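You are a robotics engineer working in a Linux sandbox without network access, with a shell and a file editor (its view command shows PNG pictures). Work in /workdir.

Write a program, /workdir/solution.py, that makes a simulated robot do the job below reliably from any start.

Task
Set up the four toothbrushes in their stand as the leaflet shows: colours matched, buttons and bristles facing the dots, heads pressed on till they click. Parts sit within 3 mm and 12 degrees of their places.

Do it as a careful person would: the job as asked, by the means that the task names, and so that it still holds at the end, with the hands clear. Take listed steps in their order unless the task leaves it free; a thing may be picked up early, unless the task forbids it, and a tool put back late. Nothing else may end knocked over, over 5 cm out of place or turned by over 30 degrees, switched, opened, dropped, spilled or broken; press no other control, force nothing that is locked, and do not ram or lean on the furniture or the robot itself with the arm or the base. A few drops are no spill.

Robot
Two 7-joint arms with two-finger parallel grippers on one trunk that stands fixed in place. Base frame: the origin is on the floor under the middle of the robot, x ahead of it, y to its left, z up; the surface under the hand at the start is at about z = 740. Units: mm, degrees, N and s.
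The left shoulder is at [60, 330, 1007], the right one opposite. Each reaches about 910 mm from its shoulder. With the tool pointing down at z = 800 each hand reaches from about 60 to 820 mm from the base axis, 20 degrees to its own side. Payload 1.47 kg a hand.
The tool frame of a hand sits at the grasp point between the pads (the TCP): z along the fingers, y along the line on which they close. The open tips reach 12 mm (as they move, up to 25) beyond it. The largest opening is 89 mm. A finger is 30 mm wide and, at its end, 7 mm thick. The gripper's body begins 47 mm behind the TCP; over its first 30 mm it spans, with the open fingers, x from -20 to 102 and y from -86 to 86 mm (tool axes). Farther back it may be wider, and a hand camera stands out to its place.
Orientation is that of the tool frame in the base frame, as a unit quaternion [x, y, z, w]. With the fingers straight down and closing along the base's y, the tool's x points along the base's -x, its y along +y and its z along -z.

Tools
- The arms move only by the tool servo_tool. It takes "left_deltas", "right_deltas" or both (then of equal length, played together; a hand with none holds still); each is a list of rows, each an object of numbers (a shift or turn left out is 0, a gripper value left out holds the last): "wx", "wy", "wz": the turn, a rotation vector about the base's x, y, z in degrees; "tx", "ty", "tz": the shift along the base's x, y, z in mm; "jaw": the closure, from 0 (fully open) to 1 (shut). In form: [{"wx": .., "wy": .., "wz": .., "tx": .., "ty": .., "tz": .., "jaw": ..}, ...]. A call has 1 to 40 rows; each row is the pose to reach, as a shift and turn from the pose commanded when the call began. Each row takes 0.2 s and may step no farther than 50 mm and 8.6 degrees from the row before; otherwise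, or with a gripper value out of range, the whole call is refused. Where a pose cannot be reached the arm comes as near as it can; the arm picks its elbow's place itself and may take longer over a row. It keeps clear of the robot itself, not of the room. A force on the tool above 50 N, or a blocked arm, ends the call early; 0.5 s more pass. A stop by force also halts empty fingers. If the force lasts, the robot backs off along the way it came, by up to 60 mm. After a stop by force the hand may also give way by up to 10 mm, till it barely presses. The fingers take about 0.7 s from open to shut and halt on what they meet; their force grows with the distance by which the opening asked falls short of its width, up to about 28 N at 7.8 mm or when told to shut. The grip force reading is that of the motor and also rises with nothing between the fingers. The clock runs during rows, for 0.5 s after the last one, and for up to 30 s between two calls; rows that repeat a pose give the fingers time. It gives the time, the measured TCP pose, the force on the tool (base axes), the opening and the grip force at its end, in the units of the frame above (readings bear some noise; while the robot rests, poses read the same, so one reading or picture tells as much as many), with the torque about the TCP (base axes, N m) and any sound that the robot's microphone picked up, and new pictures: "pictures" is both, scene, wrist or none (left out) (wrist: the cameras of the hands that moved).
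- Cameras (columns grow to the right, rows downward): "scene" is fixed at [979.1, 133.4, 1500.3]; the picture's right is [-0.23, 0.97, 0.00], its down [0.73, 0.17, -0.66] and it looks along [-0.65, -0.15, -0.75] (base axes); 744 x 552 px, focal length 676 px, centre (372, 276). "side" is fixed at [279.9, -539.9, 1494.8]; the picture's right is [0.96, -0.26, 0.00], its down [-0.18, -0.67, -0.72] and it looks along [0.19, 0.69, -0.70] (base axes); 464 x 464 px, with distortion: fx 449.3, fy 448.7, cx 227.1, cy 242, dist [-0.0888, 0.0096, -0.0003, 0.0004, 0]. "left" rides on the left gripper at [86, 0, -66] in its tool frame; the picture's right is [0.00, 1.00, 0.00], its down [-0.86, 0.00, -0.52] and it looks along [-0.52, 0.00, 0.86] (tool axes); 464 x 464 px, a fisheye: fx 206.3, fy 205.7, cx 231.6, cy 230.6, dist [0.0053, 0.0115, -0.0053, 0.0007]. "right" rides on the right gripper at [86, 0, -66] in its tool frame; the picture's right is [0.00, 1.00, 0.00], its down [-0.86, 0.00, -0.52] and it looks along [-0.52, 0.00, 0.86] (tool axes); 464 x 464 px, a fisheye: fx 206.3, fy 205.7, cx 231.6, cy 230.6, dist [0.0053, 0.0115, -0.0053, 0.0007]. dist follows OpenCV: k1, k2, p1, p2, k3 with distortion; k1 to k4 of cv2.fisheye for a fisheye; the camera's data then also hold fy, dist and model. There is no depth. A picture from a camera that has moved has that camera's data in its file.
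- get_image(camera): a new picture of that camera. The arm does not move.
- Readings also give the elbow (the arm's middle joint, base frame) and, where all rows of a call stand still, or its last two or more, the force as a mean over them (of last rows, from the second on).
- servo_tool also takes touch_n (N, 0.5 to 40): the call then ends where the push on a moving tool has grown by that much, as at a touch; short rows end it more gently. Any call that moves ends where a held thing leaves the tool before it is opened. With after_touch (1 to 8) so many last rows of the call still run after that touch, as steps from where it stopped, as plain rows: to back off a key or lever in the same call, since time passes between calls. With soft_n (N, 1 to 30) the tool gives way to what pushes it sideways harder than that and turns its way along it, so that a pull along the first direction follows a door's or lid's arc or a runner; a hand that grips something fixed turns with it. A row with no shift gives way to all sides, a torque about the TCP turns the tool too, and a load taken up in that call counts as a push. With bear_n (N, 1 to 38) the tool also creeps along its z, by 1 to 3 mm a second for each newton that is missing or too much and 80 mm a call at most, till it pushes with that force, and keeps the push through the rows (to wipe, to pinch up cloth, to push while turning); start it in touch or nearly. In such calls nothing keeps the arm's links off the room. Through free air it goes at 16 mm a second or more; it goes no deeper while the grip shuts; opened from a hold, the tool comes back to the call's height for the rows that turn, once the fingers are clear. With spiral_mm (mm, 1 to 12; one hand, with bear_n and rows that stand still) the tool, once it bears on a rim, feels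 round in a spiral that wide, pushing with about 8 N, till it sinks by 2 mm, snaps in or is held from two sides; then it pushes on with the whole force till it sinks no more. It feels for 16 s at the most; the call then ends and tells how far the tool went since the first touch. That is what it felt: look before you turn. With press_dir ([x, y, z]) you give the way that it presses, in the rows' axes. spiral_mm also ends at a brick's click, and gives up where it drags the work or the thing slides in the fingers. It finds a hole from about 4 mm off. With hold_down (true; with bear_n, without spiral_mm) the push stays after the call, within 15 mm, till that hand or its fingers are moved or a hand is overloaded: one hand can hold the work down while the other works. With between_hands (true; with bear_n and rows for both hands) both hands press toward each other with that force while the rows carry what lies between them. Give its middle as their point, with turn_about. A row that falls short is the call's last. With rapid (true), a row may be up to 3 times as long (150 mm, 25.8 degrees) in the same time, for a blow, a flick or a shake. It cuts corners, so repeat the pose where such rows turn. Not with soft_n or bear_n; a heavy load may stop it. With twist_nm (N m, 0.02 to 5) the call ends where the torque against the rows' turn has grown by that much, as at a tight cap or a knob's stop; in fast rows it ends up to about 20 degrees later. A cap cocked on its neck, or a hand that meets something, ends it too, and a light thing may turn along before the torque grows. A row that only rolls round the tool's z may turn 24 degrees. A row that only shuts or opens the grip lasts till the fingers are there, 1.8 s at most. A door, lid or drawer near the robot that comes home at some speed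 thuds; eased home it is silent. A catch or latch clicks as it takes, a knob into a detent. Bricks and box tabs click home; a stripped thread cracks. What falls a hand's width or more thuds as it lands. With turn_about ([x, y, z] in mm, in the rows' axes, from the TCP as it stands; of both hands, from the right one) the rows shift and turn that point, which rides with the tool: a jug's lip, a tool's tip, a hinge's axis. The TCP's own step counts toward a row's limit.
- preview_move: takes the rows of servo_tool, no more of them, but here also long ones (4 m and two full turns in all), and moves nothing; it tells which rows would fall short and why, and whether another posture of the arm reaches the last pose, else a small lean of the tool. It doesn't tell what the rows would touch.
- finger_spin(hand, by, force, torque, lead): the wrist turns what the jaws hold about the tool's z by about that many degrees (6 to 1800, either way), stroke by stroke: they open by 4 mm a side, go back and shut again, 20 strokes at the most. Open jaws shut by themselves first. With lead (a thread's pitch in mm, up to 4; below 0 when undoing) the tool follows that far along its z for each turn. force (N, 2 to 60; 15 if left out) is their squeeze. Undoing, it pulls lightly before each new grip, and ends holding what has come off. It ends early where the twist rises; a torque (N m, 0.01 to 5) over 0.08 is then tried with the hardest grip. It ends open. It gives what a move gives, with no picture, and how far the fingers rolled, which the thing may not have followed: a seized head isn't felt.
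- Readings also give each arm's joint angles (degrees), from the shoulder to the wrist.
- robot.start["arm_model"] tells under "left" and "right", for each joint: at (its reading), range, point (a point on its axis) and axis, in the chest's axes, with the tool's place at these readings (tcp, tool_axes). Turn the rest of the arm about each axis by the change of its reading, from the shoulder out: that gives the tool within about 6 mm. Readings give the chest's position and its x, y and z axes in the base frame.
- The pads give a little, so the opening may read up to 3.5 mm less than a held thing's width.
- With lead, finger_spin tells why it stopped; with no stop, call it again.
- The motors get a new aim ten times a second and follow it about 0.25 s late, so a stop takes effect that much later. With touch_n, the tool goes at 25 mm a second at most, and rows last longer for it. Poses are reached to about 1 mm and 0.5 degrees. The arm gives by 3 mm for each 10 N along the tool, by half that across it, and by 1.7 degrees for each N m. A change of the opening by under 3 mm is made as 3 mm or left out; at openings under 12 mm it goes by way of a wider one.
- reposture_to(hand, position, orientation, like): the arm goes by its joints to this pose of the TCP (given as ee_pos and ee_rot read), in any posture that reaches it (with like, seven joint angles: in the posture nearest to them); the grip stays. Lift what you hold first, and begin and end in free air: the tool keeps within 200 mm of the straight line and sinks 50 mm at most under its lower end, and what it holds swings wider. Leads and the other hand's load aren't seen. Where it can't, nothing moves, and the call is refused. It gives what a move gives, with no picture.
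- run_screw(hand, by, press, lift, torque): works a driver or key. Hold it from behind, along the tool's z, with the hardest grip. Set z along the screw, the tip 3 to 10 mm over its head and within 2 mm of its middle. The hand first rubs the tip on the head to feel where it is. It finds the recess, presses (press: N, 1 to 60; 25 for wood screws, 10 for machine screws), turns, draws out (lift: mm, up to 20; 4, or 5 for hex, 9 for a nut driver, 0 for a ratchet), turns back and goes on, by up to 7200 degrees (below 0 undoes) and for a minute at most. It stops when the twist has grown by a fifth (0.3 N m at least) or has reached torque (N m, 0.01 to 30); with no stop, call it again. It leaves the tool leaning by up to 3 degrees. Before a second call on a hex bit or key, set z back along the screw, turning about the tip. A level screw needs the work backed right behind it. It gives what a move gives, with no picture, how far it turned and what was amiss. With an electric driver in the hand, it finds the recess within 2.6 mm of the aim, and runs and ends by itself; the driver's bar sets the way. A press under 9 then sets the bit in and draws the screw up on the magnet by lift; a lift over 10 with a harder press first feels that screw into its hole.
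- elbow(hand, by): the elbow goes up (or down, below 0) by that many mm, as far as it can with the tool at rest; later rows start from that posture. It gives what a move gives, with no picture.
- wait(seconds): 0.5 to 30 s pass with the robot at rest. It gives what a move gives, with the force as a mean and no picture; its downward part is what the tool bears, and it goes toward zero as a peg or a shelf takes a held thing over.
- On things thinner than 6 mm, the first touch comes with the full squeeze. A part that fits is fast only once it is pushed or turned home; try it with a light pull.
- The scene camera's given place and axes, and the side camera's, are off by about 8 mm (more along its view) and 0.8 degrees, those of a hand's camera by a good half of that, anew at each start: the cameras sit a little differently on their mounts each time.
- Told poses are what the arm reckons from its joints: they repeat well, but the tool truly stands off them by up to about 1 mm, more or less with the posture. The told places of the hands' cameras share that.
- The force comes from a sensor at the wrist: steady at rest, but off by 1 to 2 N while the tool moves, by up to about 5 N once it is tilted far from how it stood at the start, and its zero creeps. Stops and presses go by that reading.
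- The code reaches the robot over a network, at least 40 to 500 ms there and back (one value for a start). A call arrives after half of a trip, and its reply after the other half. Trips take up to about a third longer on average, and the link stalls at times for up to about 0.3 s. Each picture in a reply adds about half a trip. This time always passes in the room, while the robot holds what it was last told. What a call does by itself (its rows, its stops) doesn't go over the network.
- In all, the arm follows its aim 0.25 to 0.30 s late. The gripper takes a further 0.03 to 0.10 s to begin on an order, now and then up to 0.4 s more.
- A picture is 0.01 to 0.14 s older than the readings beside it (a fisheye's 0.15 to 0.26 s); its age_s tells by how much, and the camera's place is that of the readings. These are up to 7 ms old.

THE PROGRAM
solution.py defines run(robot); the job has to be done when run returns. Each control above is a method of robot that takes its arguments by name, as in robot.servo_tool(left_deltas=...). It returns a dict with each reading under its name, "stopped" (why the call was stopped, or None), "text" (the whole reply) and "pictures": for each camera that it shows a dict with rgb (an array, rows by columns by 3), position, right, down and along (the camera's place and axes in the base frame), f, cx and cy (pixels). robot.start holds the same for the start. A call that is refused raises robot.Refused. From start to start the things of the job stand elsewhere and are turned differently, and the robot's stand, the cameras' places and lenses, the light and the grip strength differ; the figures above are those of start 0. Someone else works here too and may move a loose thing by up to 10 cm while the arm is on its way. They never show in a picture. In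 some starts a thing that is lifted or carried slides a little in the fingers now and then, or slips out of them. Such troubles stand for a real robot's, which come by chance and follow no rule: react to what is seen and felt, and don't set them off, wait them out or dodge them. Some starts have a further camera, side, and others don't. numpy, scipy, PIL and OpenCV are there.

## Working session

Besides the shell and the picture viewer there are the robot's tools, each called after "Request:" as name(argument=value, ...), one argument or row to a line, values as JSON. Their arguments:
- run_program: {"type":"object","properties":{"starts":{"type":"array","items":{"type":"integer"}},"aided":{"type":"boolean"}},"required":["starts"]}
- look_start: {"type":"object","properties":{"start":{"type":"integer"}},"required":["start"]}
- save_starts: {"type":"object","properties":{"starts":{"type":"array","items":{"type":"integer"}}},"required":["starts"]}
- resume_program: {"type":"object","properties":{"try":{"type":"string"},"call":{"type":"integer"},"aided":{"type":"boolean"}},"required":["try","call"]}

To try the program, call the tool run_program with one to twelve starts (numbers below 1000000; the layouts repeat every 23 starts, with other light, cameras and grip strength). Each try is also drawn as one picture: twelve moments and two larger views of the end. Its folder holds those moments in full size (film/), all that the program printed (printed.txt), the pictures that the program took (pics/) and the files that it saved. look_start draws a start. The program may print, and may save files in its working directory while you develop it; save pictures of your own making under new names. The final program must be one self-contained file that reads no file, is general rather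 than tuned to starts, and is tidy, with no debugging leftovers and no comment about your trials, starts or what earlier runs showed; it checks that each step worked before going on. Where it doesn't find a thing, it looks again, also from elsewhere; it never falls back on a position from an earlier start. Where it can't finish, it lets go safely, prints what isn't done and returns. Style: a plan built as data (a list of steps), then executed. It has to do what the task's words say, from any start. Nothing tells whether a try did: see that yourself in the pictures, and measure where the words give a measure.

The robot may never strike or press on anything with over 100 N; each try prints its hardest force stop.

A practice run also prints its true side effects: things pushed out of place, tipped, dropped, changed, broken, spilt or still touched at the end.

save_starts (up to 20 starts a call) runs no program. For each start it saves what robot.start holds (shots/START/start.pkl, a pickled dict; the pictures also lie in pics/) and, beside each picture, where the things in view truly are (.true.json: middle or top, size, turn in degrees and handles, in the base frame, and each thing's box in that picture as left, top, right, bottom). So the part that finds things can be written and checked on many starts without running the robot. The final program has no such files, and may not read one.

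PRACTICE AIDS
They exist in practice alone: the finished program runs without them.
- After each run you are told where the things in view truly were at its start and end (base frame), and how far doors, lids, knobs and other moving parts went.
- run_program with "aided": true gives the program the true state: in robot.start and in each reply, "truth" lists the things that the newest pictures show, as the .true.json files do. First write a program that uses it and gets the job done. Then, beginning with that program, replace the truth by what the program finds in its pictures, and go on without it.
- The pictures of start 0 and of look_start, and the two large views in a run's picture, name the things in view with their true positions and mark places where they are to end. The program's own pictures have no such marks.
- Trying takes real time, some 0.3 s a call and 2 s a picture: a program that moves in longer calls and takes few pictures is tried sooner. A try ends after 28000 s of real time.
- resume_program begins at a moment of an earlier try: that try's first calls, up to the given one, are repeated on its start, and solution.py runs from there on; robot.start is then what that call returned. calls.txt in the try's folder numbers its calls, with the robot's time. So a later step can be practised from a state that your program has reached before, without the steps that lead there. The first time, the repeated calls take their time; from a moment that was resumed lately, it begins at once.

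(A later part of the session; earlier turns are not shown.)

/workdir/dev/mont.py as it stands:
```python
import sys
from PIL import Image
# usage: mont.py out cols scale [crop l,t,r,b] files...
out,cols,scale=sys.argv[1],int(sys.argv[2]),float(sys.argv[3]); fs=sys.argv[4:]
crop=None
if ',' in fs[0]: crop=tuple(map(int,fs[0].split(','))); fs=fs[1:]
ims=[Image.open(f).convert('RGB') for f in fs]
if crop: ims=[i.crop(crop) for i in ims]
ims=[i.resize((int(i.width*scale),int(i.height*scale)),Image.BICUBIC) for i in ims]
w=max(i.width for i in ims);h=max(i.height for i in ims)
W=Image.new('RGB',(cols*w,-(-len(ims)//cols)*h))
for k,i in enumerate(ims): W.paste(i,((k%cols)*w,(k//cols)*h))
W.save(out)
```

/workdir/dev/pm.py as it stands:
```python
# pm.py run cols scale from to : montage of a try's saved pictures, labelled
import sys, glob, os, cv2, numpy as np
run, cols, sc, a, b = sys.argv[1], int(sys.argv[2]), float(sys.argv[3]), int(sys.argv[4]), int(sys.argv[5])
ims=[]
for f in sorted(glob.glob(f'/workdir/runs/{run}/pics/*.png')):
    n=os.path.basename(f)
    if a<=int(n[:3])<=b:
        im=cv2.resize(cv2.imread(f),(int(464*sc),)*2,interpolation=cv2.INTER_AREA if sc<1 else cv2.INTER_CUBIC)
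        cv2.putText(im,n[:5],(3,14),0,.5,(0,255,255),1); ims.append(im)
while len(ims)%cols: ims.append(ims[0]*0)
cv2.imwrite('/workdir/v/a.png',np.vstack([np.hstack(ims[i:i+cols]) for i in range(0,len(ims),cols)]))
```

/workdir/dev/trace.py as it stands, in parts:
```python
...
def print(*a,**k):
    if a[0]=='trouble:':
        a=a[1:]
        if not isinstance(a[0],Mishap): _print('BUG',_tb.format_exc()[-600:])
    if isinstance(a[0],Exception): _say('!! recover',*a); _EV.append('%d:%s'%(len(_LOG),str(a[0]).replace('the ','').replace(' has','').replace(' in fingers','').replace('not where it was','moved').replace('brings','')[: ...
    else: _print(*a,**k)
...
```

View /workdir/v/a.png

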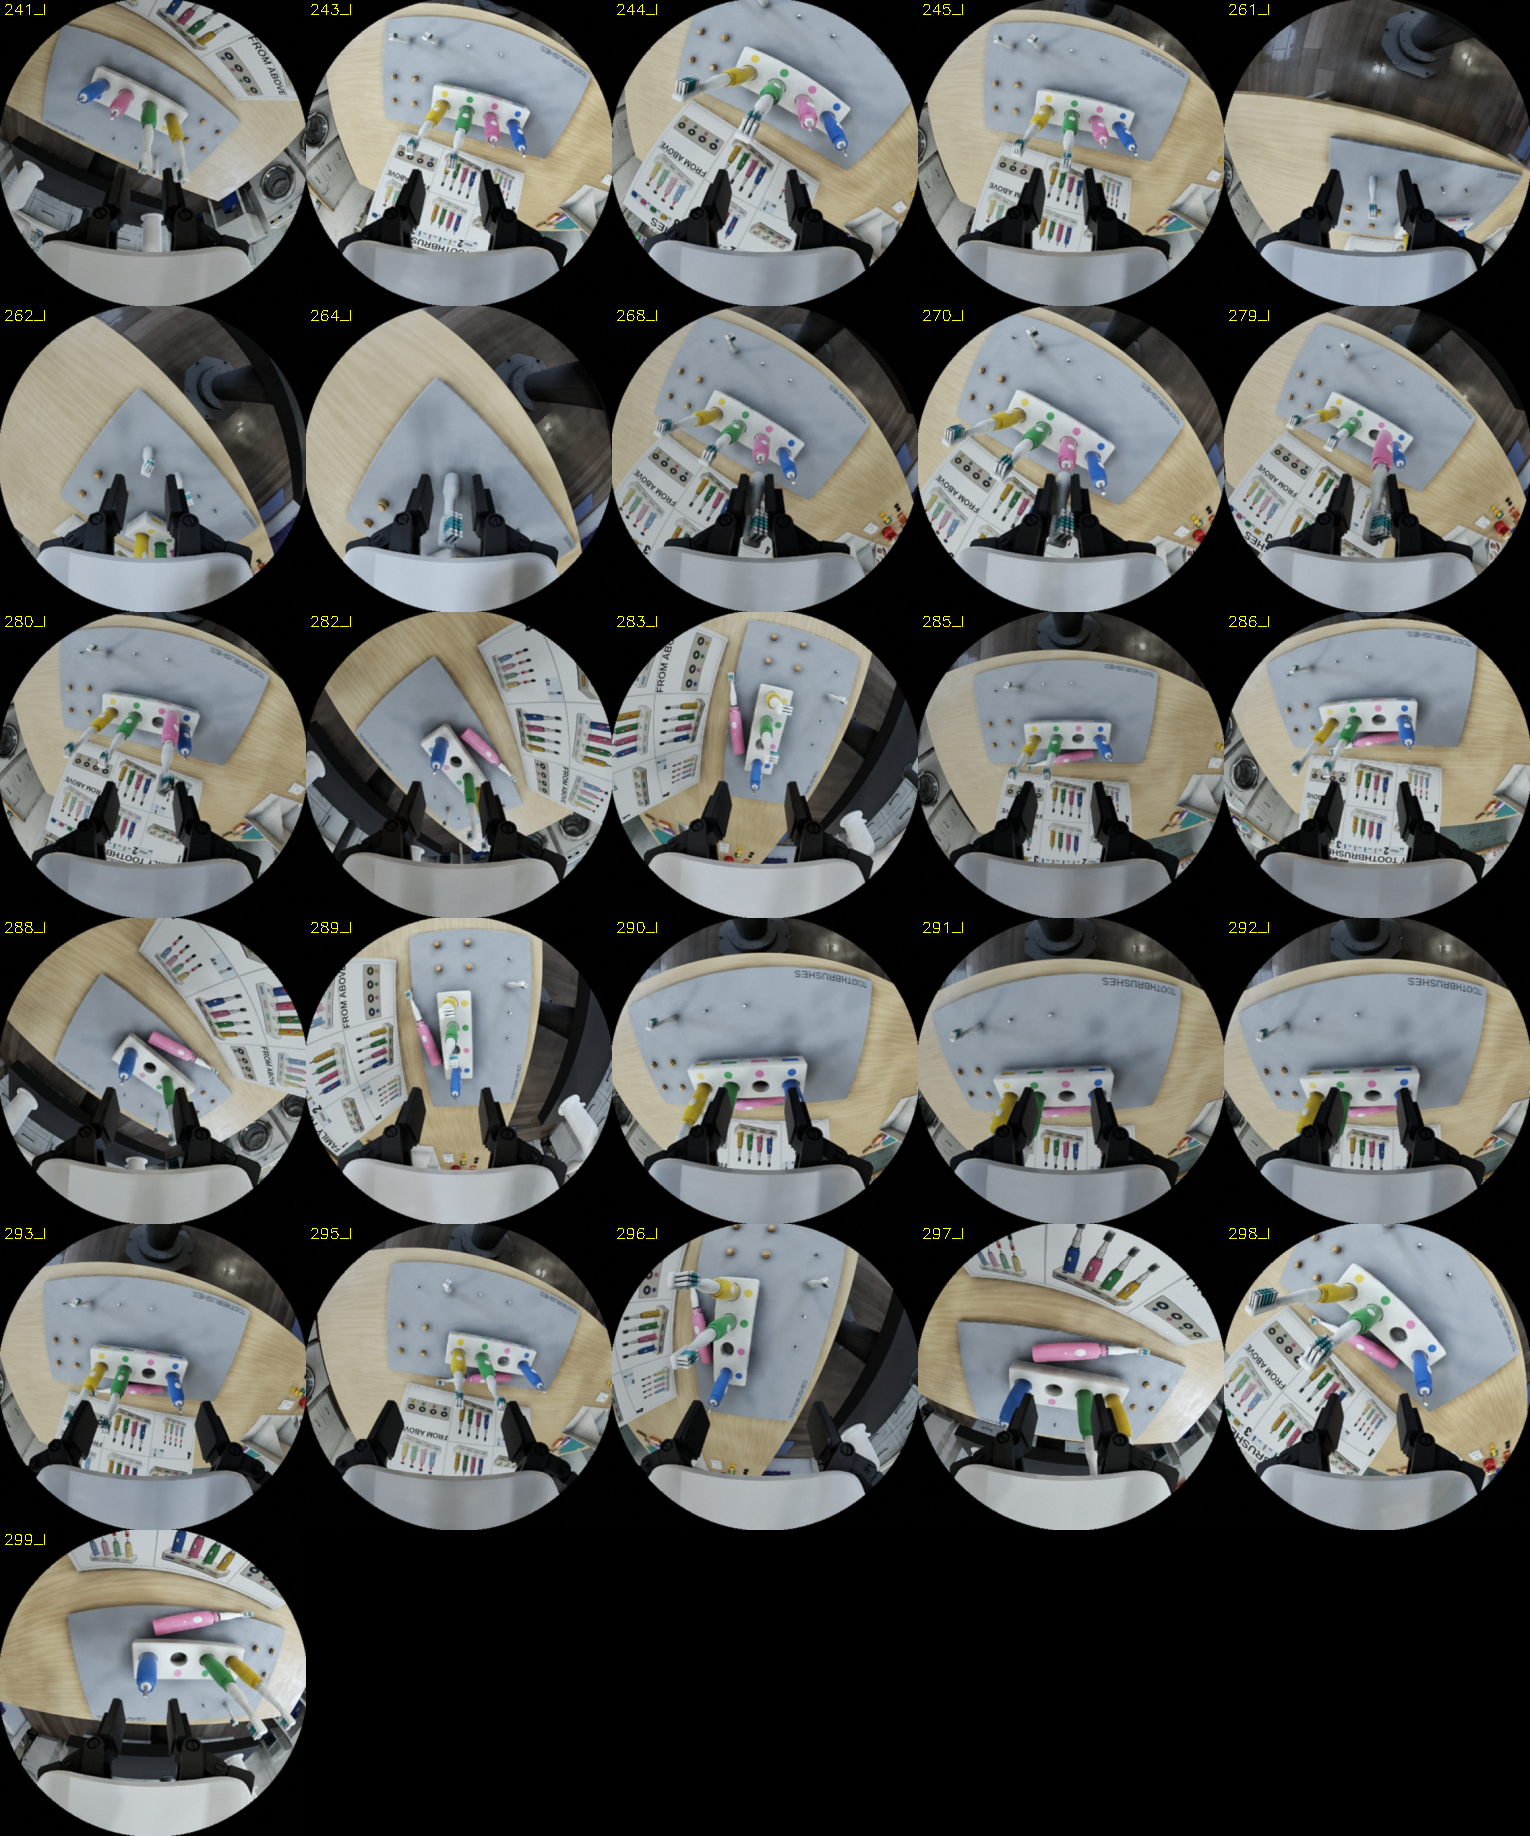

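```bash
cd /workdir && P=runs/029_start98/pics; python3 dev/mont.py v/a.png 4 2.4 150,170,320,400 $P/264_left.png $P/270_left.png $P/279_left.png $P/280_left.png $P/225_left.png $P/228_left.png $P/229_left.png $P/241_left.png; for n in 264 268 270 279 280 229 241; do echo $n; cat $P/${n}_left.json | cut -c1-170; echo; done
```

```text
264
{"position": [409.4, -210.5, 866.9], "right": [-0.739, 0.6737, -0.0008], "down": [0.6187, 0.6789, 0.3955], "along": [0.2669, 0.2918, -0.9185], "f": 206.3, "cx": 231.6, "c

268
{"position": [518.6, 17.8, 1042.1], "right": [-0.5761, 0.8174, -0.003], "down": [0.7497, 0.5299, 0.3964], "along": [0.3256, 0.2261, -0.9181], "f": 206.3, "cx": 231.6, "cy

270
{"position": [516.2, 20.5, 1018.9], "right": [-0.5654, 0.8246, -0.0213], "down": [0.7518, 0.5258, 0.398], "along": [0.3394, 0.2091, -0.9172], "f": 206.3, "cx": 231.6, "cy

279
{"position": [516.7, 20.7, 1076.3], "right": [-0.5582, 0.8295, -0.0161], "down": [0.7573, 0.5172, 0.3988], "along": [0.3391, 0.2105, -0.9169], "f": 206.3, "cx": 231.6, "c

280
{"position": [465.9, 50.5, 1053.1], "right": [-0.2514, 0.9575, -0.142], "down": [0.7186, 0.2829, 0.6353], "along": [0.6485, 0.0577, -0.7591], "f": 206.3, "cx": 231.6, "cy

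229
{"position": [666.4, 62.2, 986.4], "right": [0.5377, -0.8432, 0.0018], "down": [-0.6499, -0.413, 0.6381], "along": [-0.5372, -0.3443, -0.77], "f": 206.3, "cx": 231.6, "cy

241
{"position": [666.3, 62.6, 1045.0], "right": [0.5447, -0.8386, -0.0042], "down": [-0.644, -0.4215, 0.6383], "along": [-0.537, -0.345, -0.7698], "f": 206.3, "cx": 231.6, "
```

View /workdir/v/a.png

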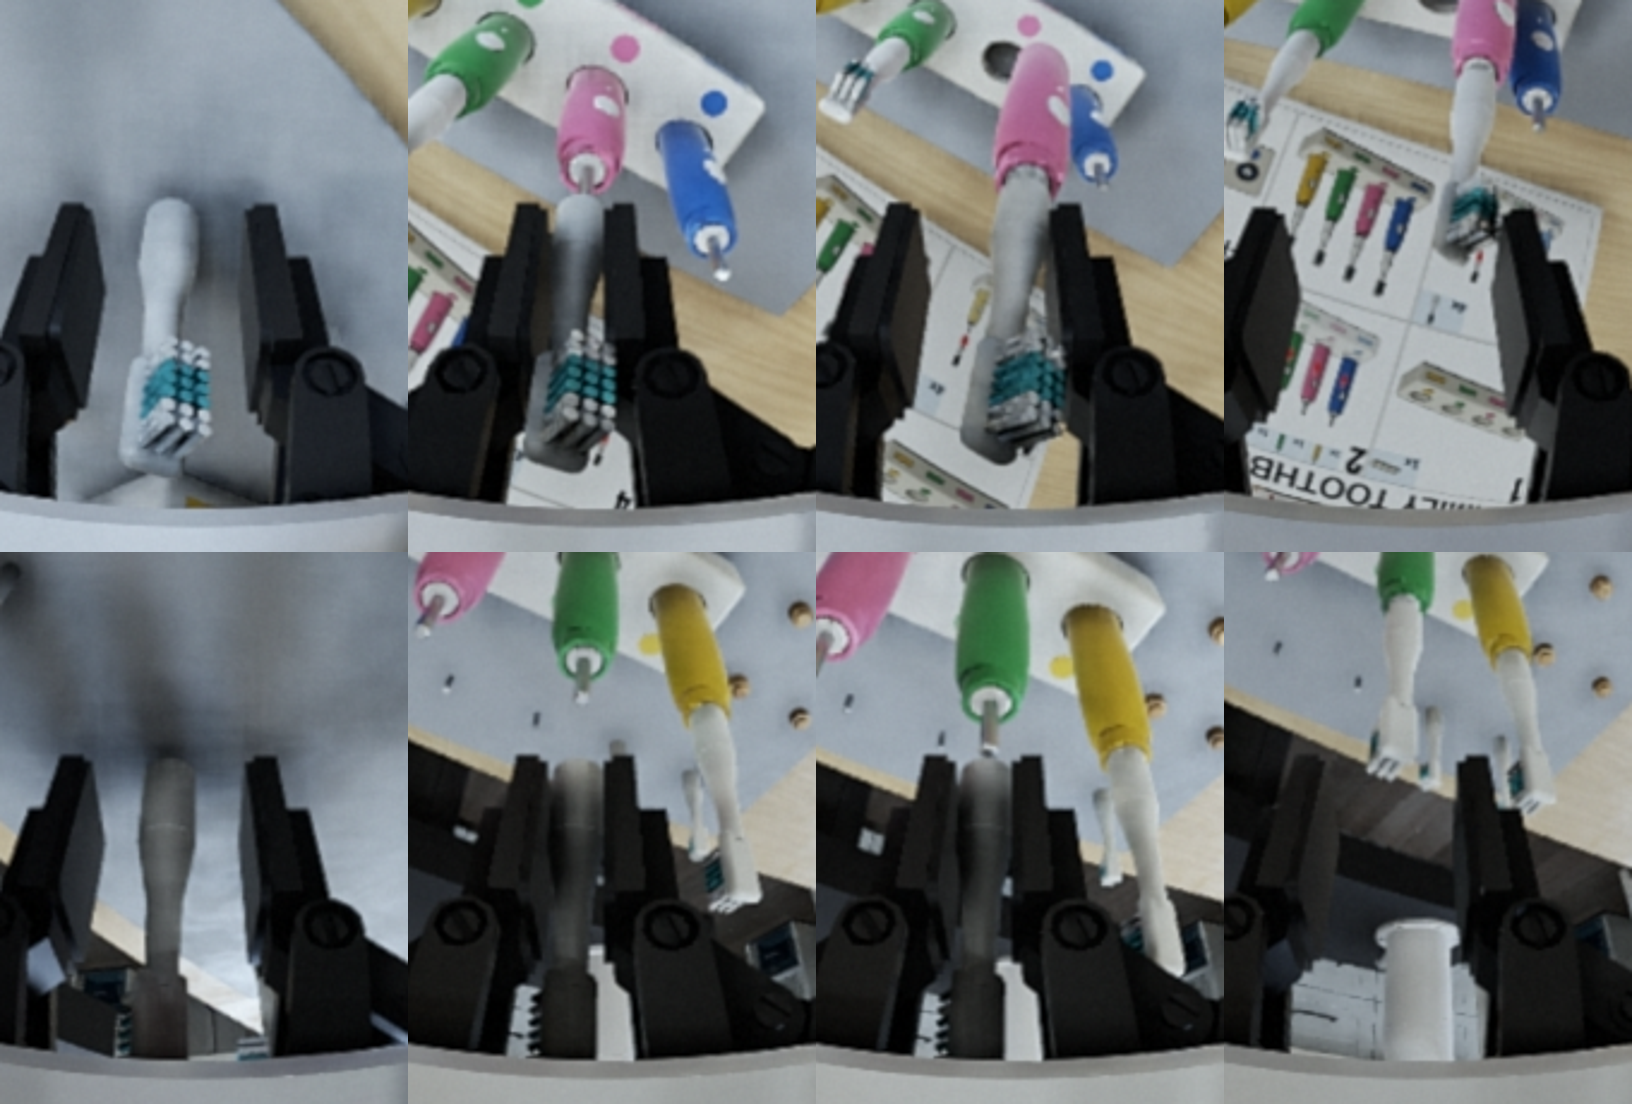

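```bash
cd /workdir && cat src/g_arm.py; sed -n 1,140p src/h_scene.py
```

```text
# ---------------------------------------------------------------------------------------- an arm

ARM_STIFFNESS = 1.3                         # N for each mm by which the aim lies beyond the tool
TOOL_GIVE = .03                             # mm for each N that the readings don't show
LOOKING_GAP = 50                            # the fingers' gap for a close look between them


class Arm:
    """Moves one arm and keeps track of its readings and of what it holds."""

    def __init__(self, robot, side):
        self.robot, self.side, self.eye = robot, side, Eye(robot.start, side)
        self.shoulder = np.add(robot.start['chest position'], robot.start['arm_model'][side]['point'][1])
        self.sign = np.sign(self.shoulder[1])
        self.home = upright((400, 430 * self.sign, 1060), 70 * self.sign) @ DOWN
        self.load = self.grip = None        # the part in the hand, and its pose in the tool frame
        self.held_gap = 0                   # the gap at which it was taken
        self.clicked = False
        self.read(robot.start)
        self.aim = self.tool

    def read(self, reading):
        self.reading, self.tool = reading, tool_pose(reading, self.side)
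        self.gap, self.force = reading[self.side + '_finger_gap'], np.array(reading[self.side + '_wrist_force'])
        self.joints, self.elbow = reading[self.side + '_joint angles'], np.array(reading[self.side + '_elbow'])
        self.roll = self.joints[6] + 180
        self.clicked |= any(sound in str(reading.get('heard')) for sound in ('snap', 'click'))

    @property
    def held(self):
        """The pose of the part in the hand."""
        return self.tool @ self.grip

    @property
    def slack(self):
        return self.reading[self.side + '_gripper_force'] < 3 or 'left the tool' in self.reading['text']

    @property
    def twisted(self):
        """Whether the shoulder has wound itself toward the ends of its joints."""
        return max(abs(self.joints[0]), abs(self.joints[2])) > 120

    def rows(self, tools, gap=None):
        jaw = {} if gap is None else dict(jaw=float(np.clip(1 - gap / FULL_GAP, 0, 1)))
        changes = [np.r_[tool[:3, 3] - self.aim[:3, 3], rotvec(tool @ inv(self.aim))] for tool in tools]
        return [dict(zip(('tx', 'ty', 'tz', 'wx', 'wy', 'wz'), change.tolist()), **jaw) for change in changes]

    def follow(self, tools, gap=None, rest=0, look=False, touch=None):
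        """Pass through tool poses and rest for some rows. Tells whether a touch ended the move."""
        tools = [*tools] + [tools[-1]] * rest
        while tools:
            count = 40 if sum(norm(rotvec(b @ inv(a))) for a, b in zip([self.aim] + tools, tools)) < 170 else 20
            batch, tools = tools[:count], tools[count:]
            options = {self.side + '_deltas': self.rows(batch, gap)}
            if touch:
                options['touch_n'] = touch
            if look and not tools:
                options['pictures'] = 'wrist'
            self.read(self.robot.servo_tool(**options))
            stopped = self.reading['stopped']
            short = differ(self.tool, batch[-1], 3 + norm(self.force), 3 + norm(self.force) / 5)
            self.aim = self.tool if stopped or short else batch[-1]
            if self.load and (self.slack or abs(self.gap - self.held_gap) > 2.2):
                raise Slip(f'the {self.load} has slipped in the fingers')
            if stopped and touch:
                return True
            if stopped or differ(self.aim, batch[-1], 8, 5):
                raise Blocked(f'the {self.side} arm did not get through')
        return False

    def tighten(self):
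        """Shut the fingers anew after a slip. Tells whether they still have the part."""
        load, self.load = self.load, None
        for _ in range(4):
            self.follow([self.aim], gap=0, rest=3)
            if not self.slack:
                break
        if self.gap > 2.5:
            self.load, self.held_gap = load, self.gap
        return self.load is not None

    def move(self, goal, stride=30, **options):
        """Go straight to a nearby pose."""
        first, last = as_stance(self.aim), as_stance(goal)
        last[5] = first[5] + wrap(last[5] - first[5])
        return self.follow(through([first, last], stride), **options)

    def shift(self, change, **options):
        return self.move(pose(change) @ self.aim, **options)

    def raise_elbow(self):
        """Keep the elbow up, where the planning takes it to be."""
        left = unit(np.cross(Z, apply(self.tool, -WRIST_BACK * Z) - self.shoulder))
        for _ in range(4):
            height = self.elbow[2]
            if abs((self.elbow - self.shoulder) @ left) > 75:
                self.read(self.robot.elbow(hand=self.side, by=100))
                self.aim = self.tool
            if self.elbow[2] < height + 1:
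                break

    def untwist(self):
        """Take the posture that has the same elbow and the shoulder turned the other way."""
        swing, lift, twist, *rest = self.joints
        self.read(self.robot.reposture_to(hand=self.side, position=self.reading[self.side + '_ee_pos'],
                                          orientation=self.reading[self.side + '_ee_rot'],
                                          like=[wrap(swing + 180), -lift, wrap(twist + 180), *rest]))
        self.aim = self.tool

    def travel(self, goal, room, gap=None, look=False):
        """Go to a pose by a clear way."""
        self.raise_elbow()
        load = placed(self.grip, self.load.balls) if self.load else ()
        corners = choose_way(self, goal, room, max(self.gap, gap or 0), load)[1]
        legs = [through(leg, 42) for leg in zip(corners, corners[1:]) if norm(leg[1] - leg[0]) > .01]
        self.follow([tool for leg in legs for tool in (*leg, leg[-1])] + [goal], gap, rest=2 * look, look=look)
        return self.view() if look else None

    def view(self):
        view = View(self.reading, self.eye)
        if self.load:
            view.held = [apply(view.tool @ self.grip, outline(self.load.pieces))]
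        return view

    def home_in(self, goal, heights):
        """Come down in stages over a pose of the tool, making up for the arm's lag.

        The last stage is the only one that should end at a touch. Tells whether one did.
        """
        lag = (self.aim - self.tool)[:3, 3] * (1, 1, 0)
        for height in heights:
            if self.move(pose(lag + Z * height) @ goal, stride=3, touch=3):
                return True
            lag = lag + (goal - self.tool)[:3, 3] * (.8, .8, 0)
        return False

    def press(self, limit, depth):
        """Push straight down till something clicks, that force is met or that depth; then ease off."""
        start, idle, drift = self.tool, self.force[2], np.zeros(3)
        with contextlib.suppress(Blocked):
            for _ in range(20):
                missing = limit + idle - self.force[2]
                if self.clicked or missing < 0 or start[2, 3] - self.tool[2, 3] > depth:
                    break
                error = (start - self.tool)[:3, 3] * (1, 1, 0)
                drift = .7 * drift + .4 * error
                self.shift(error * .8 + drift - Z * np.clip(missing / ARM_STIFFNESS + .5, 1, 4), stride=2)
        eased = self.tool[:3, 3] + Z * max(0, self.force[2] - idle) * TOOL_GIVE
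        with contextlib.suppress(Blocked):
            self.move(pose(eased, self.aim[:3, :3]), stride=12)

    def vantage(self, point, roll, offset, room):
        """A reachable, clear pose that has a point at about that offset in the tool frame."""
        outward = unit((point - self.shoulder) * (1, 1, 0))
        facing = upright(point, np.degrees(np.arctan2(outward[1], outward[0])) + roll * self.sign) @ DOWN
        tool = facing @ pose(np.multiply(offset, (-1, -self.sign, -1)))
        shifts = sorted(itertools.product(range(-200, 400, 20), range(0, 160, 20)), key=lambda s: abs(s[0]) + s[1])
        tools = np.array([pose(Z * up - outward * back) @ tool for back, up in shifts])
        good = (strain(tools, self) < .9) & (room.clearance(tools, FULL_GAP)[0] > 25)
        return tools[good.argmax()]

    def aimed_at(self, point, offsets, side, tilts):
        """Poses that have a point at one of the offsets in the tool frame, and their costs.

        They are cheap if they are upright, easily reached and have the camera on a given side;
        the longer that vector, the more it counts.
        """
        outward = unit(np.cross(point - self.shoulder, Z))
        tools = np.array([pose(point) @ turn(outward * tilt) @ turn(Z * spin) @ DOWN
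                          for tilt in tilts for spin in SPINS])
        tools = (tools[:, None] @ np.array([pose(-np.array(offset)) for offset in offsets])).reshape(-1, 4, 4)
        sights = (tools @ self.eye.mount)[:, :3, 3] - point
        effort, roll = strain(tools, self), posture(tools, self.shoulder)[3]
        cost = 2 * effort ** 2 + abs(roll - self.roll) / 360 - unit(sights) @ side
        return tools, np.where(effort < 1, cost + (1 + tools[:, 2, 2]) * 10, np.inf)

    def viewpoint(self, point, lookout, room):
        """A reachable, clear pose with the camera about that far from a point and seeing it, and its cost."""
        offsets = box(range(-120, 91, 30), [0], (10, 35, 60, 95, 130, 170))
        offsets = offsets[offsets @ (1, 0, .5) > -50]
        tools, cost = self.aimed_at(point, offsets, 22 * unit(lookout), range(0, 37, 12))
        cost += 2 * abs(norm((tools @ self.eye.mount)[:, :3, 3] - point, axis=1) / norm(lookout) - 1)
        for chunk in np.array_split(np.argsort(cost), 60):
            things, floor = room.clearance(tools[chunk], max(self.gap, LOOKING_GAP))
            for index in chunk[(things > 25) & (floor > 60)]:
                if not room.hides((tools[index] @ self.eye.mount)[:3, 3], point):
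                    return tools[index], cost[index]
        return None, np.inf
# ----------------------------------------------------------------------------- what stands where

ZONE = ((280, 900), (-460, 460))            # the part of the table that is searched, in x and y


class Scene:
    """The stand and the parts, as last seen. A part in a hand, or a lost one, has no pose."""

    def __init__(self, stand, colours):
        self.stand, self.colours = stand, colours
        self.board = stand[2, 3] - STAND_SIZE[2]
        self.parts = [kind(colour) for kind in (Handle, Ring) for colour in colours] + [Head('teal') for _ in colours]
        self.supplied = np.zeros((0, 3))    # where the parts stood at first
        self.pegs = np.zeros((0, 4))        # balls for the pegs that the rings and heads stood on
        self.far = 0                        # beyond this, the leaflet may stand

    def known(self, *but):
        return [part for part in self.parts if part.pose is not None and part not in but]

    def in_slot(self, slot, kind=Part):
        return [part for part in self.parts if part.slot == slot and isinstance(part, kind)]

    def riders(self, part):
        """What sits on a handle in the stand."""
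        return [] if part.slot is None else self.in_slot(part.slot, (Ring, Head))

    def movable(self, *but):
        """The handles and heads that can be stood aside; a handle may take its ring along."""
        return [part for part in self.known(*but) if part.sure and part.keyed and lean_of(part.pose) < 5
                and not any(rider.keyed for rider in self.riders(part))]

    def peg_under(self, part):
        """Which of the pegs' balls a part stands on."""
        if part.pose is None or not stands(part.pose):
            return np.zeros(len(self.pegs), bool)
        return norm(self.pegs[:, :2] - part.pose[:2, 3], axis=1) < 8

    def room(self, *but):
        """What a hand has to keep clear of, but for some parts."""
        pegs = self.pegs[~np.any([self.peg_under(part) for part in but], 0)] if but else self.pegs
        things = {part: placed(part.pose, part.balls) for part in self.known()}
        things['stand'] = placed(self.stand, STAND_BALLS)
        far = max(self.far, *(balls[:, 0].max() + 20 for balls in things.values()))
        return Room(np.vstack([balls for thing, balls in things.items() if thing not in but] + [pegs]),
                    self.stand, self.board, far)

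    def room_round(self, part, *but):
        """The room for a hand that takes a part, which may lie on the table beside the board."""
        room, lowest = self.room(part, *but), part.lowest(part.pose)
        if apply(part.pose, Z * part.middle)[2] - lowest < part.width / 2 + 2:
            room.floor = min(room.floor, lowest)
        return room

    def seat(self, part, slot):
        """The pose in which a part belongs: in a hole, or on the handle that stands there."""
        seat = self.stand @ pose(HOLES[slot] + Z * part.seat)
        if not isinstance(part, Handle):
            seat[:3, 3] = apply(self.in_slot(slot, Handle)[0].pose, Z * (part.seat - Handle.seat))
        return seat

    def free_places(self, part, attitudes, count):
        """Poses of a part on the board, amid the other things: the freest, and unlike each other."""
        strays = [(*other.pose[:3, 3], 55) for other in self.known(part) if other.strayed and other.slot is None]
        balls = np.vstack([self.room(part).balls, self.pegs, *strays])
        border = cv2.convexHull(self.supplied[:, :2].astype(np.float32))
        grid = level_grid(ZONE, self.board, 6)
        free = np.zeros(grid.shape[:2])
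        for index, point in zip(np.ndindex(free.shape), grid.reshape(-1, 3)):
            if (inside := cv2.pointPolygonTest(border, tuple(point[:2]), True) + 25) > 0:
                free[index] = min(5 * inside, (norm(point[:2] - balls[:, :2], axis=1) - balls[:, 3]).min())
        points = grid[::2, ::2][free[::2, ::2] > 20]
        frames = np.reshape([pose(point) @ attitude for point in points for attitude in attitudes], (-1, 4, 4))
        axes = frames[:, None, :2, 3] + part.balls[:, 2:3] * frames[:, None, :2, 2]
        column, row = np.moveaxis(np.round((axes - grid[0, 0, :2]) / 6).astype(int), -1, 0)
        spare = (free[row.clip(0, len(free) - 1), column.clip(0, free.shape[1] - 1)] - part.balls[:, 3]).min(1)
        kept, ends = [], frames[:, :2] @ [(0, 0), (0, 0), (0, 120), (1, 1)]
        for index in np.argsort(-spare)[:(spare > 8).sum()]:
            if len(kept) < count and (norm(ends[kept] - ends[index], axis=1).max(1) > 45).all():
                kept.append(index)
        return frames[kept]

    def rests(self, part):
        """Where a part can be stood, turned as the stand is."""
        return self.free_places(part, [upright(0 * Z, yaw_of(self.stand))], 12)

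    def beds(self, part):
        """Where a part can be laid; a ring is set on its edge so that it settles flat."""
        lying = lying_on([Z * part.middle], [part.bed_slant])[0]
        lying = pose(Z * (part.radius + part.bed_slant / 10)) @ lying
        return self.free_places(part, [turn(Z * yaw) @ lying for yaw in range(0, 360, 20)], 60)

    def hiding(self, point, *but, stand=True):
        """For each view, the bodies that may hide a point; with no point, all of them."""
        bodies = [apply(part.pose, outline(part.pieces)) for part in self.known(*but)]
        if stand and (point is None or (2 * abs(apply(inv(self.stand), point)) > STAND_SIZE)[:2].any()):
            bodies += [apply(self.stand, block) for block in STAND_BLOCKS]

        def nearer(view):
            eye = view.camera[:2, 3]
            reach = np.inf if point is None else norm(point[:2] - eye)
            return [body for body in bodies if norm(body.mean(0)[:2] - eye) < reach] + view.held
        return nearer

    def find_supplied(self, views):
        for part in self.parts:
            self.find(part, views, ZONE, [(self.board + part.perch + part.key[2], [pose(-part.key)])], 4, .75)
        self.supplied = np.array([self.stand[:3, 3]] + [part.pose[:3, 3] for part in self.known()])
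        self.pegs = np.reshape([np.add(ball, (*part.pose[:2, 3], self.board, 0))
                                for part in self.known() for ball in part.peg], (-1, 4))
        self.far = max(self.room().far + 15, self.supplied[:, 0].mean() + 160)

    def levels(self, part):
        """The heights on which a part may stand: table, board, peg and the top of the stand."""
        return sorted({self.board - BOARD_HEIGHT, self.board, self.board + part.perch, self.stand[2, 3]})

    def find_stray(self, part, views, zone, strictness):
        """Search the views for a part that may stand, lie or lean anywhere in a zone."""
        places = [(level + part.key[2], [pose(-part.key)]) for level in self.levels(part)]
        places += [(self.board + part.radius + rise, part.lying) for rise in (-BOARD_HEIGHT, -6, 0, 6, 14, 24, 36, 48)]
        if not self.find(part, views, zone, places, 6, strictness):
            return False
        if isinstance(part, Ring) and part.pose[:3, 2] @ (Z - .3 * X) < 0:
            part.pose = part.end_for_end(part.pose)
        foot = apply(part.pose, Z * part.middle) - Z * part.middle
        level = min(self.levels(part), key=lambda level: abs(level - foot[2]))
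        if lean_of(part.pose) < (28 if isinstance(part, Ring) else 8) and abs(level - foot[2]) < 3:
            part.pose = upright((*foot[:2], level), yaw_of(part.pose))
        return True

    def is_free(self, part, frame):
        """Whether a part could be at a pose, given the stand and the other parts."""
        return (off_stand(self.stand, apply(frame, outline(part.pieces))).min() > -4
                and all(norm(apply(frame, part.key) - apply(other.pose, other.key)) > 12 for other in self.known(part)))

    def find(self, part, views, zone, places, tries, strictness):
        """Search the views for a part. places lists heights, each with the attitudes about it."""
        def fitted(guess):
            return identify(part, guess, views, self.hiding(apply(guess, part.key), part))

        def passes(found, strictness):
```

```bash
cd /workdir && cp solution.py dev/final_v35.py; sed -n '/^class Part/,/^# ----/p' src/*.py | head -190
```

```text
class Part:
    """A part, where it is and how far it has got. The subclasses describe the kinds.

    pieces, body, balls      its shape for drawing, the same without its front, and for keeping clear
    middle, front            the height of its middle, and the point that tells its front
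    key, spot, depth         a well coloured point, the radius of its spot and how deep the colour is
    inside, outside          points with and without its colour
    lying, radius            how it may lie once it has fallen, and how high its axis is then
    bed_slant                how steeply it is let go where it can't be stood up
    peg, perch               balls for the peg on which it is supplied, and its foot's height on that
    opening, width, release  the gap of the fingers to take it, round it and to leave it
    edges, edge_rise         heights at which the fingers may end, and the rise for each degree of tilt
    waists, bites            where the fingers may cross it as it lies, and how far beyond its axis they end
    span                     up to what height it is thick enough to be held
    spin_costs, turning      how bad each spin of the grasp is, and to bring it to its seat turned wrongly
    rise                     how far over a grasp the hand is clear of it
    play_in_hand             how far it is likely to have shifted and turned in the fingers
    seat                     the height of its foot over the stand's top, once in place
    lead, rim                how far over the seat it hangs free, and where it may catch
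    play                     how far off the middle it still goes on
    push, stops              the force to push it on with; how far over the seat it is let go or may stop
    """
    keyed, edge_rise, peg, perch, bed_slant, depth, stages = True, 0, (), 0, 0, 1, (3, 2, 2, 1, 0)
    least_match, push, stops = .42, 7, (0,)

    def __init__(self, colour):
        self.colour, self.feature = colour, bristled if colour == 'teal' else tinted(colour, depth=self.depth)
        self.pose = self.last_seen = None
        self.slot, self.done = None, set()
        self.sure = False                   # whether its pose is good enough to take it
        self.sought = False                 # whether it has been searched for since it was last in doubt
        self.strayed = False                # whether it has ever been searched for
        self.views = []                     # those in which it was examined as it lies now
        self.failed = []                    # tool poses at which it could not be taken

    @property
    def gap(self):
        """The gap of the fingers to take it; narrow where other things may be close."""
        return self.release if self.strayed or self.slot is not None else self.opening

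    def front_in(self, frame, views):
        """Whether the front of the part at a pose would be in sight in any of the views."""
        return self.keyed and any(unit(apply(inv(frame), view.camera[:3, 3]) - self.front)[0] > .3
                                  and view.sample(view.free(), apply(frame, [self.front])) > .9 for view in views)

    def shows(self, found, views):
        """Whether a fit from close by has found the part."""
        return found.match > self.least_match

    def freedom(self, frame, shift, views):
        """How far a pose may be off if its place is good to a shift, and the pivot that this is about.

        It takes several views to tell the height and the slant of a part that lies on something.
        """
        spin, askew = 6 * self.front_in(frame, views), self.strayed and len(views) > 2
        if stands(frame):
            lean = 8 if askew and lean_of(frame) > 1 else .5 * (self.slot is not None)
            return np.array((shift, shift, 4 if askew else .7, lean, lean, spin)), pose(Z * self.middle * askew)
        upward = np.degrees(np.arctan2(frame[2, 1], frame[2, 0]))
        return (np.array((4 if askew else .7, shift, 1.5 * shift, 2 * shift, 8 if askew else 2, spin)),
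                upright(Z * self.middle, upward))

    def end_for_end(self, frame):
        return frame @ pose(Z * 2 * self.middle) @ turn(X * 180)

    def lowest(self, frame):
        return apply(frame, outline(self.pieces))[:, 2].min()

    def doubt(self):
        """It has to be looked for; till then the hands keep clear of where it was."""
        if self.pose is not None:
            self.last_seen = apply(self.pose, Z * self.middle)
        self.sure, self.sought, self.views, self.slot, self.done = False, False, [], None, set()

    def lose(self):
        self.doubt()
        self.pose = None

    def __str__(self):
        return f'{self.colour} {type(self).__name__.lower()}'


class Handle(Part):
    pieces, body, middle, key, spot = HANDLE, lathe(COLOURED, HANDLE_PROFILE, .95) + HANDLE_TOP[:2], 52, 50 * Z, 12
    balls = np.array([(0, 0, z, 14) for z in range(12, 100, 10)] + [(0, 0, 106, 8), (0, 0, 119, 4), (0, 0, 128, 4)])
    inside, outside = on_axis(range(8, 100, 12)), [ovals((20, 50, 80), 26), on_axis((-12, 122))]
    lying, radius = lying_on(on_axis(range(10, 100, 8)), (0, -14, 14, -28, 28)), 11
    opening, width, release, edges, edge_rise, rise = 50, 27, 39, (87,), .1, 62
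    waists, bites, span = range(4, 101, 12), (8.5, 4), 100
    spin_costs, turning = np.where(SPINS % 90, np.inf, .3 * (SPINS > 0)), np.inf
    play_in_hand = (1, 0, 1, 0, 0, 0)
    seat, lead, rim, play = -HOLE_DEPTH, HOLE_DEPTH, HOLE_DEPTH, 1.5
    front = BUTTON


class Ring(Part):
    pieces, body, middle, key, spot, depth = RING, RING, 4, 5 * Z, 13, .8
    balls = np.array([(0, 0, 4, 9.5)])
    inside, outside = ovals((3, 7), 7.3), [ovals((4,), 17), on_axis((25, 35, 45))]
    lying, radius, bed_slant = lying_on([4 * Z], (0, 50)), 8.7, 50
    peg, perch = [(0, 0, 4, 7.5), (0, 0, 9, 5)], 8
    opening, width, release, edges, edge_rise, rise, keyed = 35, 17.3, 27, (1, 2.2, 3.4), 1 / 16, 58, False
    waists, bites, span = (-5, 0, 4, 8, 13), (6.5, 3.5), RING_HEIGHT
    spin_costs, turning = 0. * SPINS, 0
    play_in_hand = (1, .4, .4, 0, 0, 0)
    seat, lead, rim, play = SHOULDER - HOLE_DEPTH, SHAFT_TOP - SHOULDER, RING_HEIGHT, 1.1


class Head(Part):
    pieces, body, middle, key, spot, depth = HEAD, HEAD[:3], 30, TUFTS, 6, .45
    balls = np.array([(0, 0, z, 7) for z in (6, 15, 24)] + [(0, 0, z, 5) for z in (33, 41, 49)]
                     + [(4, 0, z, 9) for z in (59, 68)])
    inside, outside = box((4, 9), (-2.5, 2.5), (62, 66)), [ovals((64,), 22)]
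    lying, radius = lying_on([TUFTS], (0, -10, 10, -25), (0, -50, 50, -100, 100)), 6.85
    peg = [(0, 0, 4, 3), (0, 0, 10, 3)]
    opening, width, release, edges, rise = 35, 13.7, 30, (9, 13, 16), 80
    waists, bites, span, turning = (-4, 6, 16, 26), (5, 3.2), 21.6, 30
    # the bristles are kept off the pads
    spin_costs = np.interp(abs(wrap(SPINS)), (15, 30, 45, 135, 150, 180), (0, .5, 8, 8, 1.5, 1))
    play_in_hand = (1, .4, .4, .7, 1, 1.5)
    seat, lead, rim, play = COLLAR_TOP - HOLE_DEPTH, SHAFT_TOP - COLLAR_TOP, SHAFT_TOP - COLLAR_TOP, .7
    twists = 0                              # how often it has been turned on its shaft
    least_match, stages, push, stops, front = .3, (0, 0, 0, 0), 16, (8, 13.5), TUFTS

    def shows(self, found, views):
        return found.sharp > .4 and (found.match > .2 or not self.front_in(found.pose, views))
# ------------------------------------------------------------------------------------- pictures
```

```bash
cd /workdir && cat > solution.py <<'EOF'
import numpy as np
def run(robot):
    def say(tag, r):
        print(tag, 't', r['t'], 'pos', r['left_ee_pos'], 'F', r['left_wrist_force'], 'M', r['left_moment'], 'gap', r['left_finger_gap'], 'grip', r['left_gripper_force'], r.get('stopped'), r.get('heard'))
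        for x in r.get('truth') or []:
            if 'pink toothbrush' in str(x) or 'head' in str(x.get('name','')): 
                m = x.get('middle')
                if m and abs(m[1]-60)<25 and m[2]>800: print('    ', x.get('name'), m, x.get('turn', x.get('turned')))
    say('start', robot.start)
    print(robot.start['text'][:600])
    say('still', robot.servo_tool(left_deltas=[{}]*3, pictures='wrist'))
    say('open', robot.servo_tool(left_deltas=[dict(jaw=1-30/89)]*2))
    say('rest', robot.servo_tool(left_deltas=[{}]*3, pictures='wrist'))
    for k in range(6):
        say(f'up{k}', robot.servo_tool(left_deltas=[dict(tz=8)]*4, pictures='wrist'))
EOF
```

```text
(no output)
```

Request:
resume_program(
  try="029_start98",
  call=239,
  aided=true,
)

```text
start 98: the program ran to its end; ended at 572 s after 9 calls; force stops 0; side effects: brush head4 is still touched; picture: runs/030_start98/film.png
truly, at the start (base frame, mm): toothbrush stand middle [575.0, 34.0, 770.0], turned -87.0 degrees; blue toothbrush handle middle [453.0, 153.0, 818.0], turned -62.0 degrees; blue marker ring middle [616.0, -184.0, 764.0], turned -87.0 degrees; pink toothbrush handle middle [604.0, 246.0, 818.0], turned -117.0 degrees; pink marker ring middle [551.0, -188.0, 764.0], turned -87.0 degrees; green toothbrush handle middle [542.0, 187.0, 818.0], turned -87.0 degrees; green marker ring middle [613.0, -125.0, 764.0], turned -87.0 degrees; yellow toothbrush handle middle [474.0, 239.0, 818.0], turned -37.0 degrees; yellow marker ring middle [548.0, -128.0, 764.0], turned -87.0 degrees; new brush head middle [447.0, 37.0, 789.0], turned -87.0 degrees; new brush head middle [451.0, -29.0, 789.0], turned -52.0 degrees; new brush head middle [454.0, -92.0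, 789.0], turned -112.0 degrees; new brush head middle [457.0, -158.0, 789.0], turned -72.0 degrees; grey work board middle [530.0, 22.0, 753.0], turned -87.0 degrees; toothbrush leaflet middle [824.0, 38.0, 873.0], turned -94.0 degrees
truly, at the end (base frame, mm): toothbrush stand middle [575.0, 34.0, 770.0], turned -87.0 degrees; blue toothbrush handle middle [577.0, 112.0, 828.0], turned -93.0 degrees; blue marker ring middle [577.0, 112.0, 870.0], turned 48.0 degrees; pink toothbrush handle middle [565.0, 68.0, 875.0], turned -103.0 degrees; pink marker ring middle [568.0, 66.0, 917.0], turned 40.0 degrees; green toothbrush handle middle [582.0, 8.0, 828.0], turned -90.0 degrees; green marker ring middle [582.0, 8.0, 870.0], turned 63.0 degrees; yellow toothbrush handle middle [585.0, -44.0, 828.0], turned -86.0 degrees; yellow marker ring middle [585.0, -44.0, 870.0], turned 85.0 degrees; new brush head middle [583.0, -44.0, 911.0], turned -85.0 degrees; new brush head middle [580.0, 8.0, 911.0], turned -86.0 degrees; new brush head middle [454.0, -92.0, 789.0], turned -112.0 degrees; new brush head middle [570.0, 64.0, 965.0], turned -104.0 degrees; grey work board middle [530.0, 22.0, 753.0], turned -87.0 degrees; toothbrush leaflet middle [824.0, 38.0, 873.0], turned -94.0 degrees
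start t 559.3 pos [580.5, 62.7, 919.3] F [0.0, -0.1, -0.7] M [0.04, -0.01, 0.01] gap 13.7 grip 28.2 None None
t: 559.3
left_ee_pos: [580.5, 62.7, 919.3]
left_ee_rot: [-0.29, 0.955, -0.027, -0.061]
left_wrist_force: [0.0, -0.1, -0.7]
left_moment: [0.04, -0.01, 0.01]
left_finger_gap: 13.7
left_gripper_force: 28.2
left_joint angles: [7.7, 28.5, 21.4, 88.3, -3.2, 68.0, -117.9]
left_elbow: [237.9, 286.2, 1241.1]
right_ee_pos: [399.7, -430.0, 1059.9]
right_ee_rot: [0.574, 0.819, -0.001, 0.003]
right_wrist_force: [-0.7, -1.0, -0.5]
right_moment: [0.14, -0.1, 0.0]
right_finger_gap: 0.0
right_gripper_force: 22.3
right_joint angles: [-18.5, -24.6, 1.8, 125.5, 0.5, 78.8, -126.9]
right_elbow: [-10.0, -304.9, 1294
still t 560.5 pos [580.6, 62.6, 919.6] F [0.0, -0.2, -0.8] M [0.06, 0.0, 0.02] gap 13.7 grip 28.0 None None
open t 561.8 pos [580.6, 62.5, 919.3] F [0.1, -0.2, -0.6] M [0.03, 0.01, 0.01] gap 29.6 grip 0.0 None None
rest t 563.0 pos [580.7, 62.5, 919.3] F [0.1, -0.3, -0.6] M [0.05, 0.0, 0.01] gap 29.6 grip 0.1 None None
up0 t 564.4 pos [580.4, 62.7, 927.2] F [0.0, -0.2, -0.9] M [0.03, -0.02, 0.01] gap 29.6 grip 0.1 None None
up1 t 565.9 pos [580.2, 62.6, 935.4] F [0.0, -0.1, -0.8] M [0.02, -0.01, 0.01] gap 29.6 grip 0.0 None None
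up2 t 567.3 pos [580.3, 62.8, 943.1] F [-0.2, -0.1, -0.9] M [0.03, -0.04, 0.01] gap 29.6 grip 0.1 None None
up3 t 568.8 pos [580.5, 62.7, 951.1] F [0.0, 0.0, -1.0] M [0.01, 0.01, 0.01] gap 29.6 grip 0.0 None None
up4 t 570.2 pos [580.6, 62.7, 959.6] F [-0.2, 0.1, -0.7] M [0.01, -0.03, 0.01] gap 29.6 grip 0.0 None None
up5 t 571.6 pos [580.7, 62.6, 967.1] F [-0.3, 0.0, -0.7] M [0.02, -0.06, 0.01] gap 29.6 grip 0.0 None None
```

```bash
cd /workdir && cp solution.py exp/hook1.py && cp dev/final_v35.py solution.py && md5sum solution.py && ls runs/030_start98/pics && P=runs/030_start98/pics && python3 dev/mont.py v/a.png 4 2.4 150,170,320,400 $(ls $P/*_left.png | tail -8)
```

```text
2dda74fbfcc9cc4dccd45b884659ed73  solution.py
279_left.json
279_left.png
281_left.json
281_left.png
282_left.json
282_left.png
283_left.json
283_left.png
284_left.json
284_left.png
285_left.json
285_left.png
286_left.json
286_left.png
287_left.json
287_left.png
```

View /workdir/v/a.png

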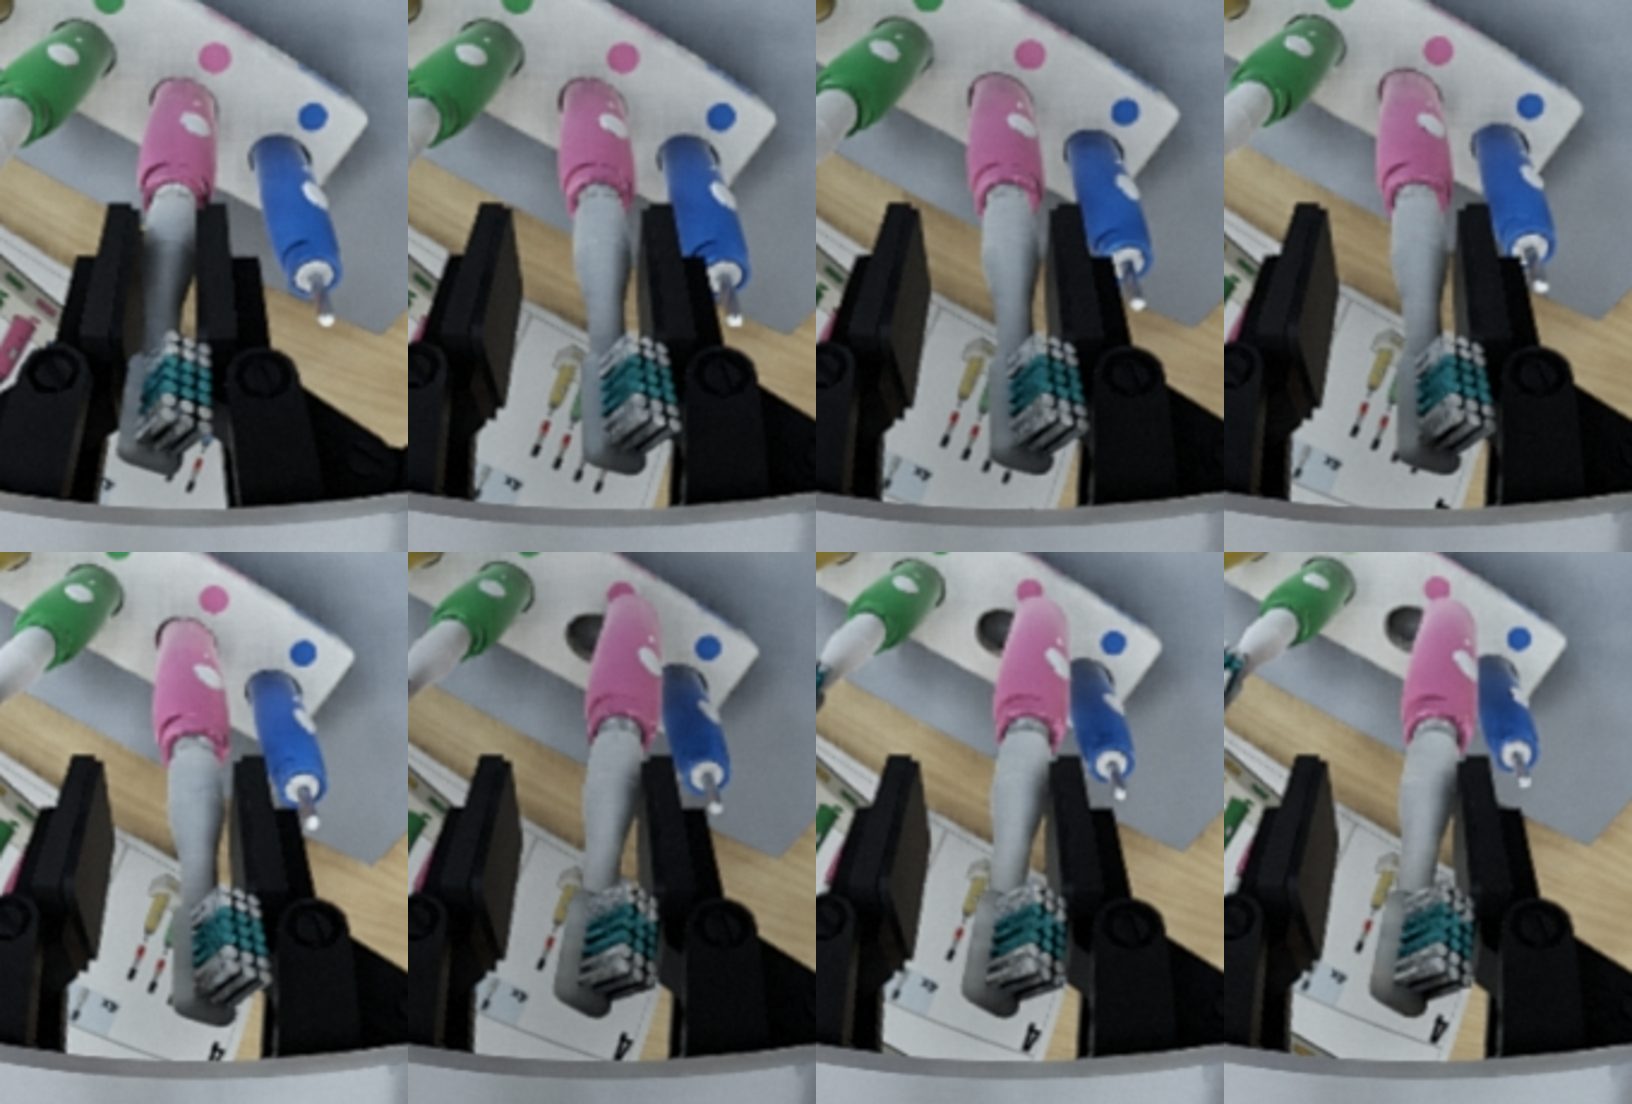

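```bash
cd /workdir && cat > exp/hook2.py <<'EOF'
import numpy as np
def run(robot):
    def say(tag, r):
        print(tag, 't', r['t'], 'pos', r['left_ee_pos'], 'F', r['left_wrist_force'], 'gap', r['left_finger_gap'], r.get('stopped'))
    say('start', robot.start)
    say('open', robot.servo_tool(left_deltas=[dict(jaw=1-30/89)]*2, pictures='wrist'))
    say('down', robot.servo_tool(left_deltas=[dict(tz=-3)]*3, pictures='wrist'))
    say('rest', robot.servo_tool(left_deltas=[{}]*3, pictures='wrist'))
    say('up', robot.servo_tool(left_deltas=[dict(tz=z) for z in (20,40,60,80,80,80)], pictures='wrist'))
EOF
cp exp/hook2.py solution.py
```

```text
(no output)
```

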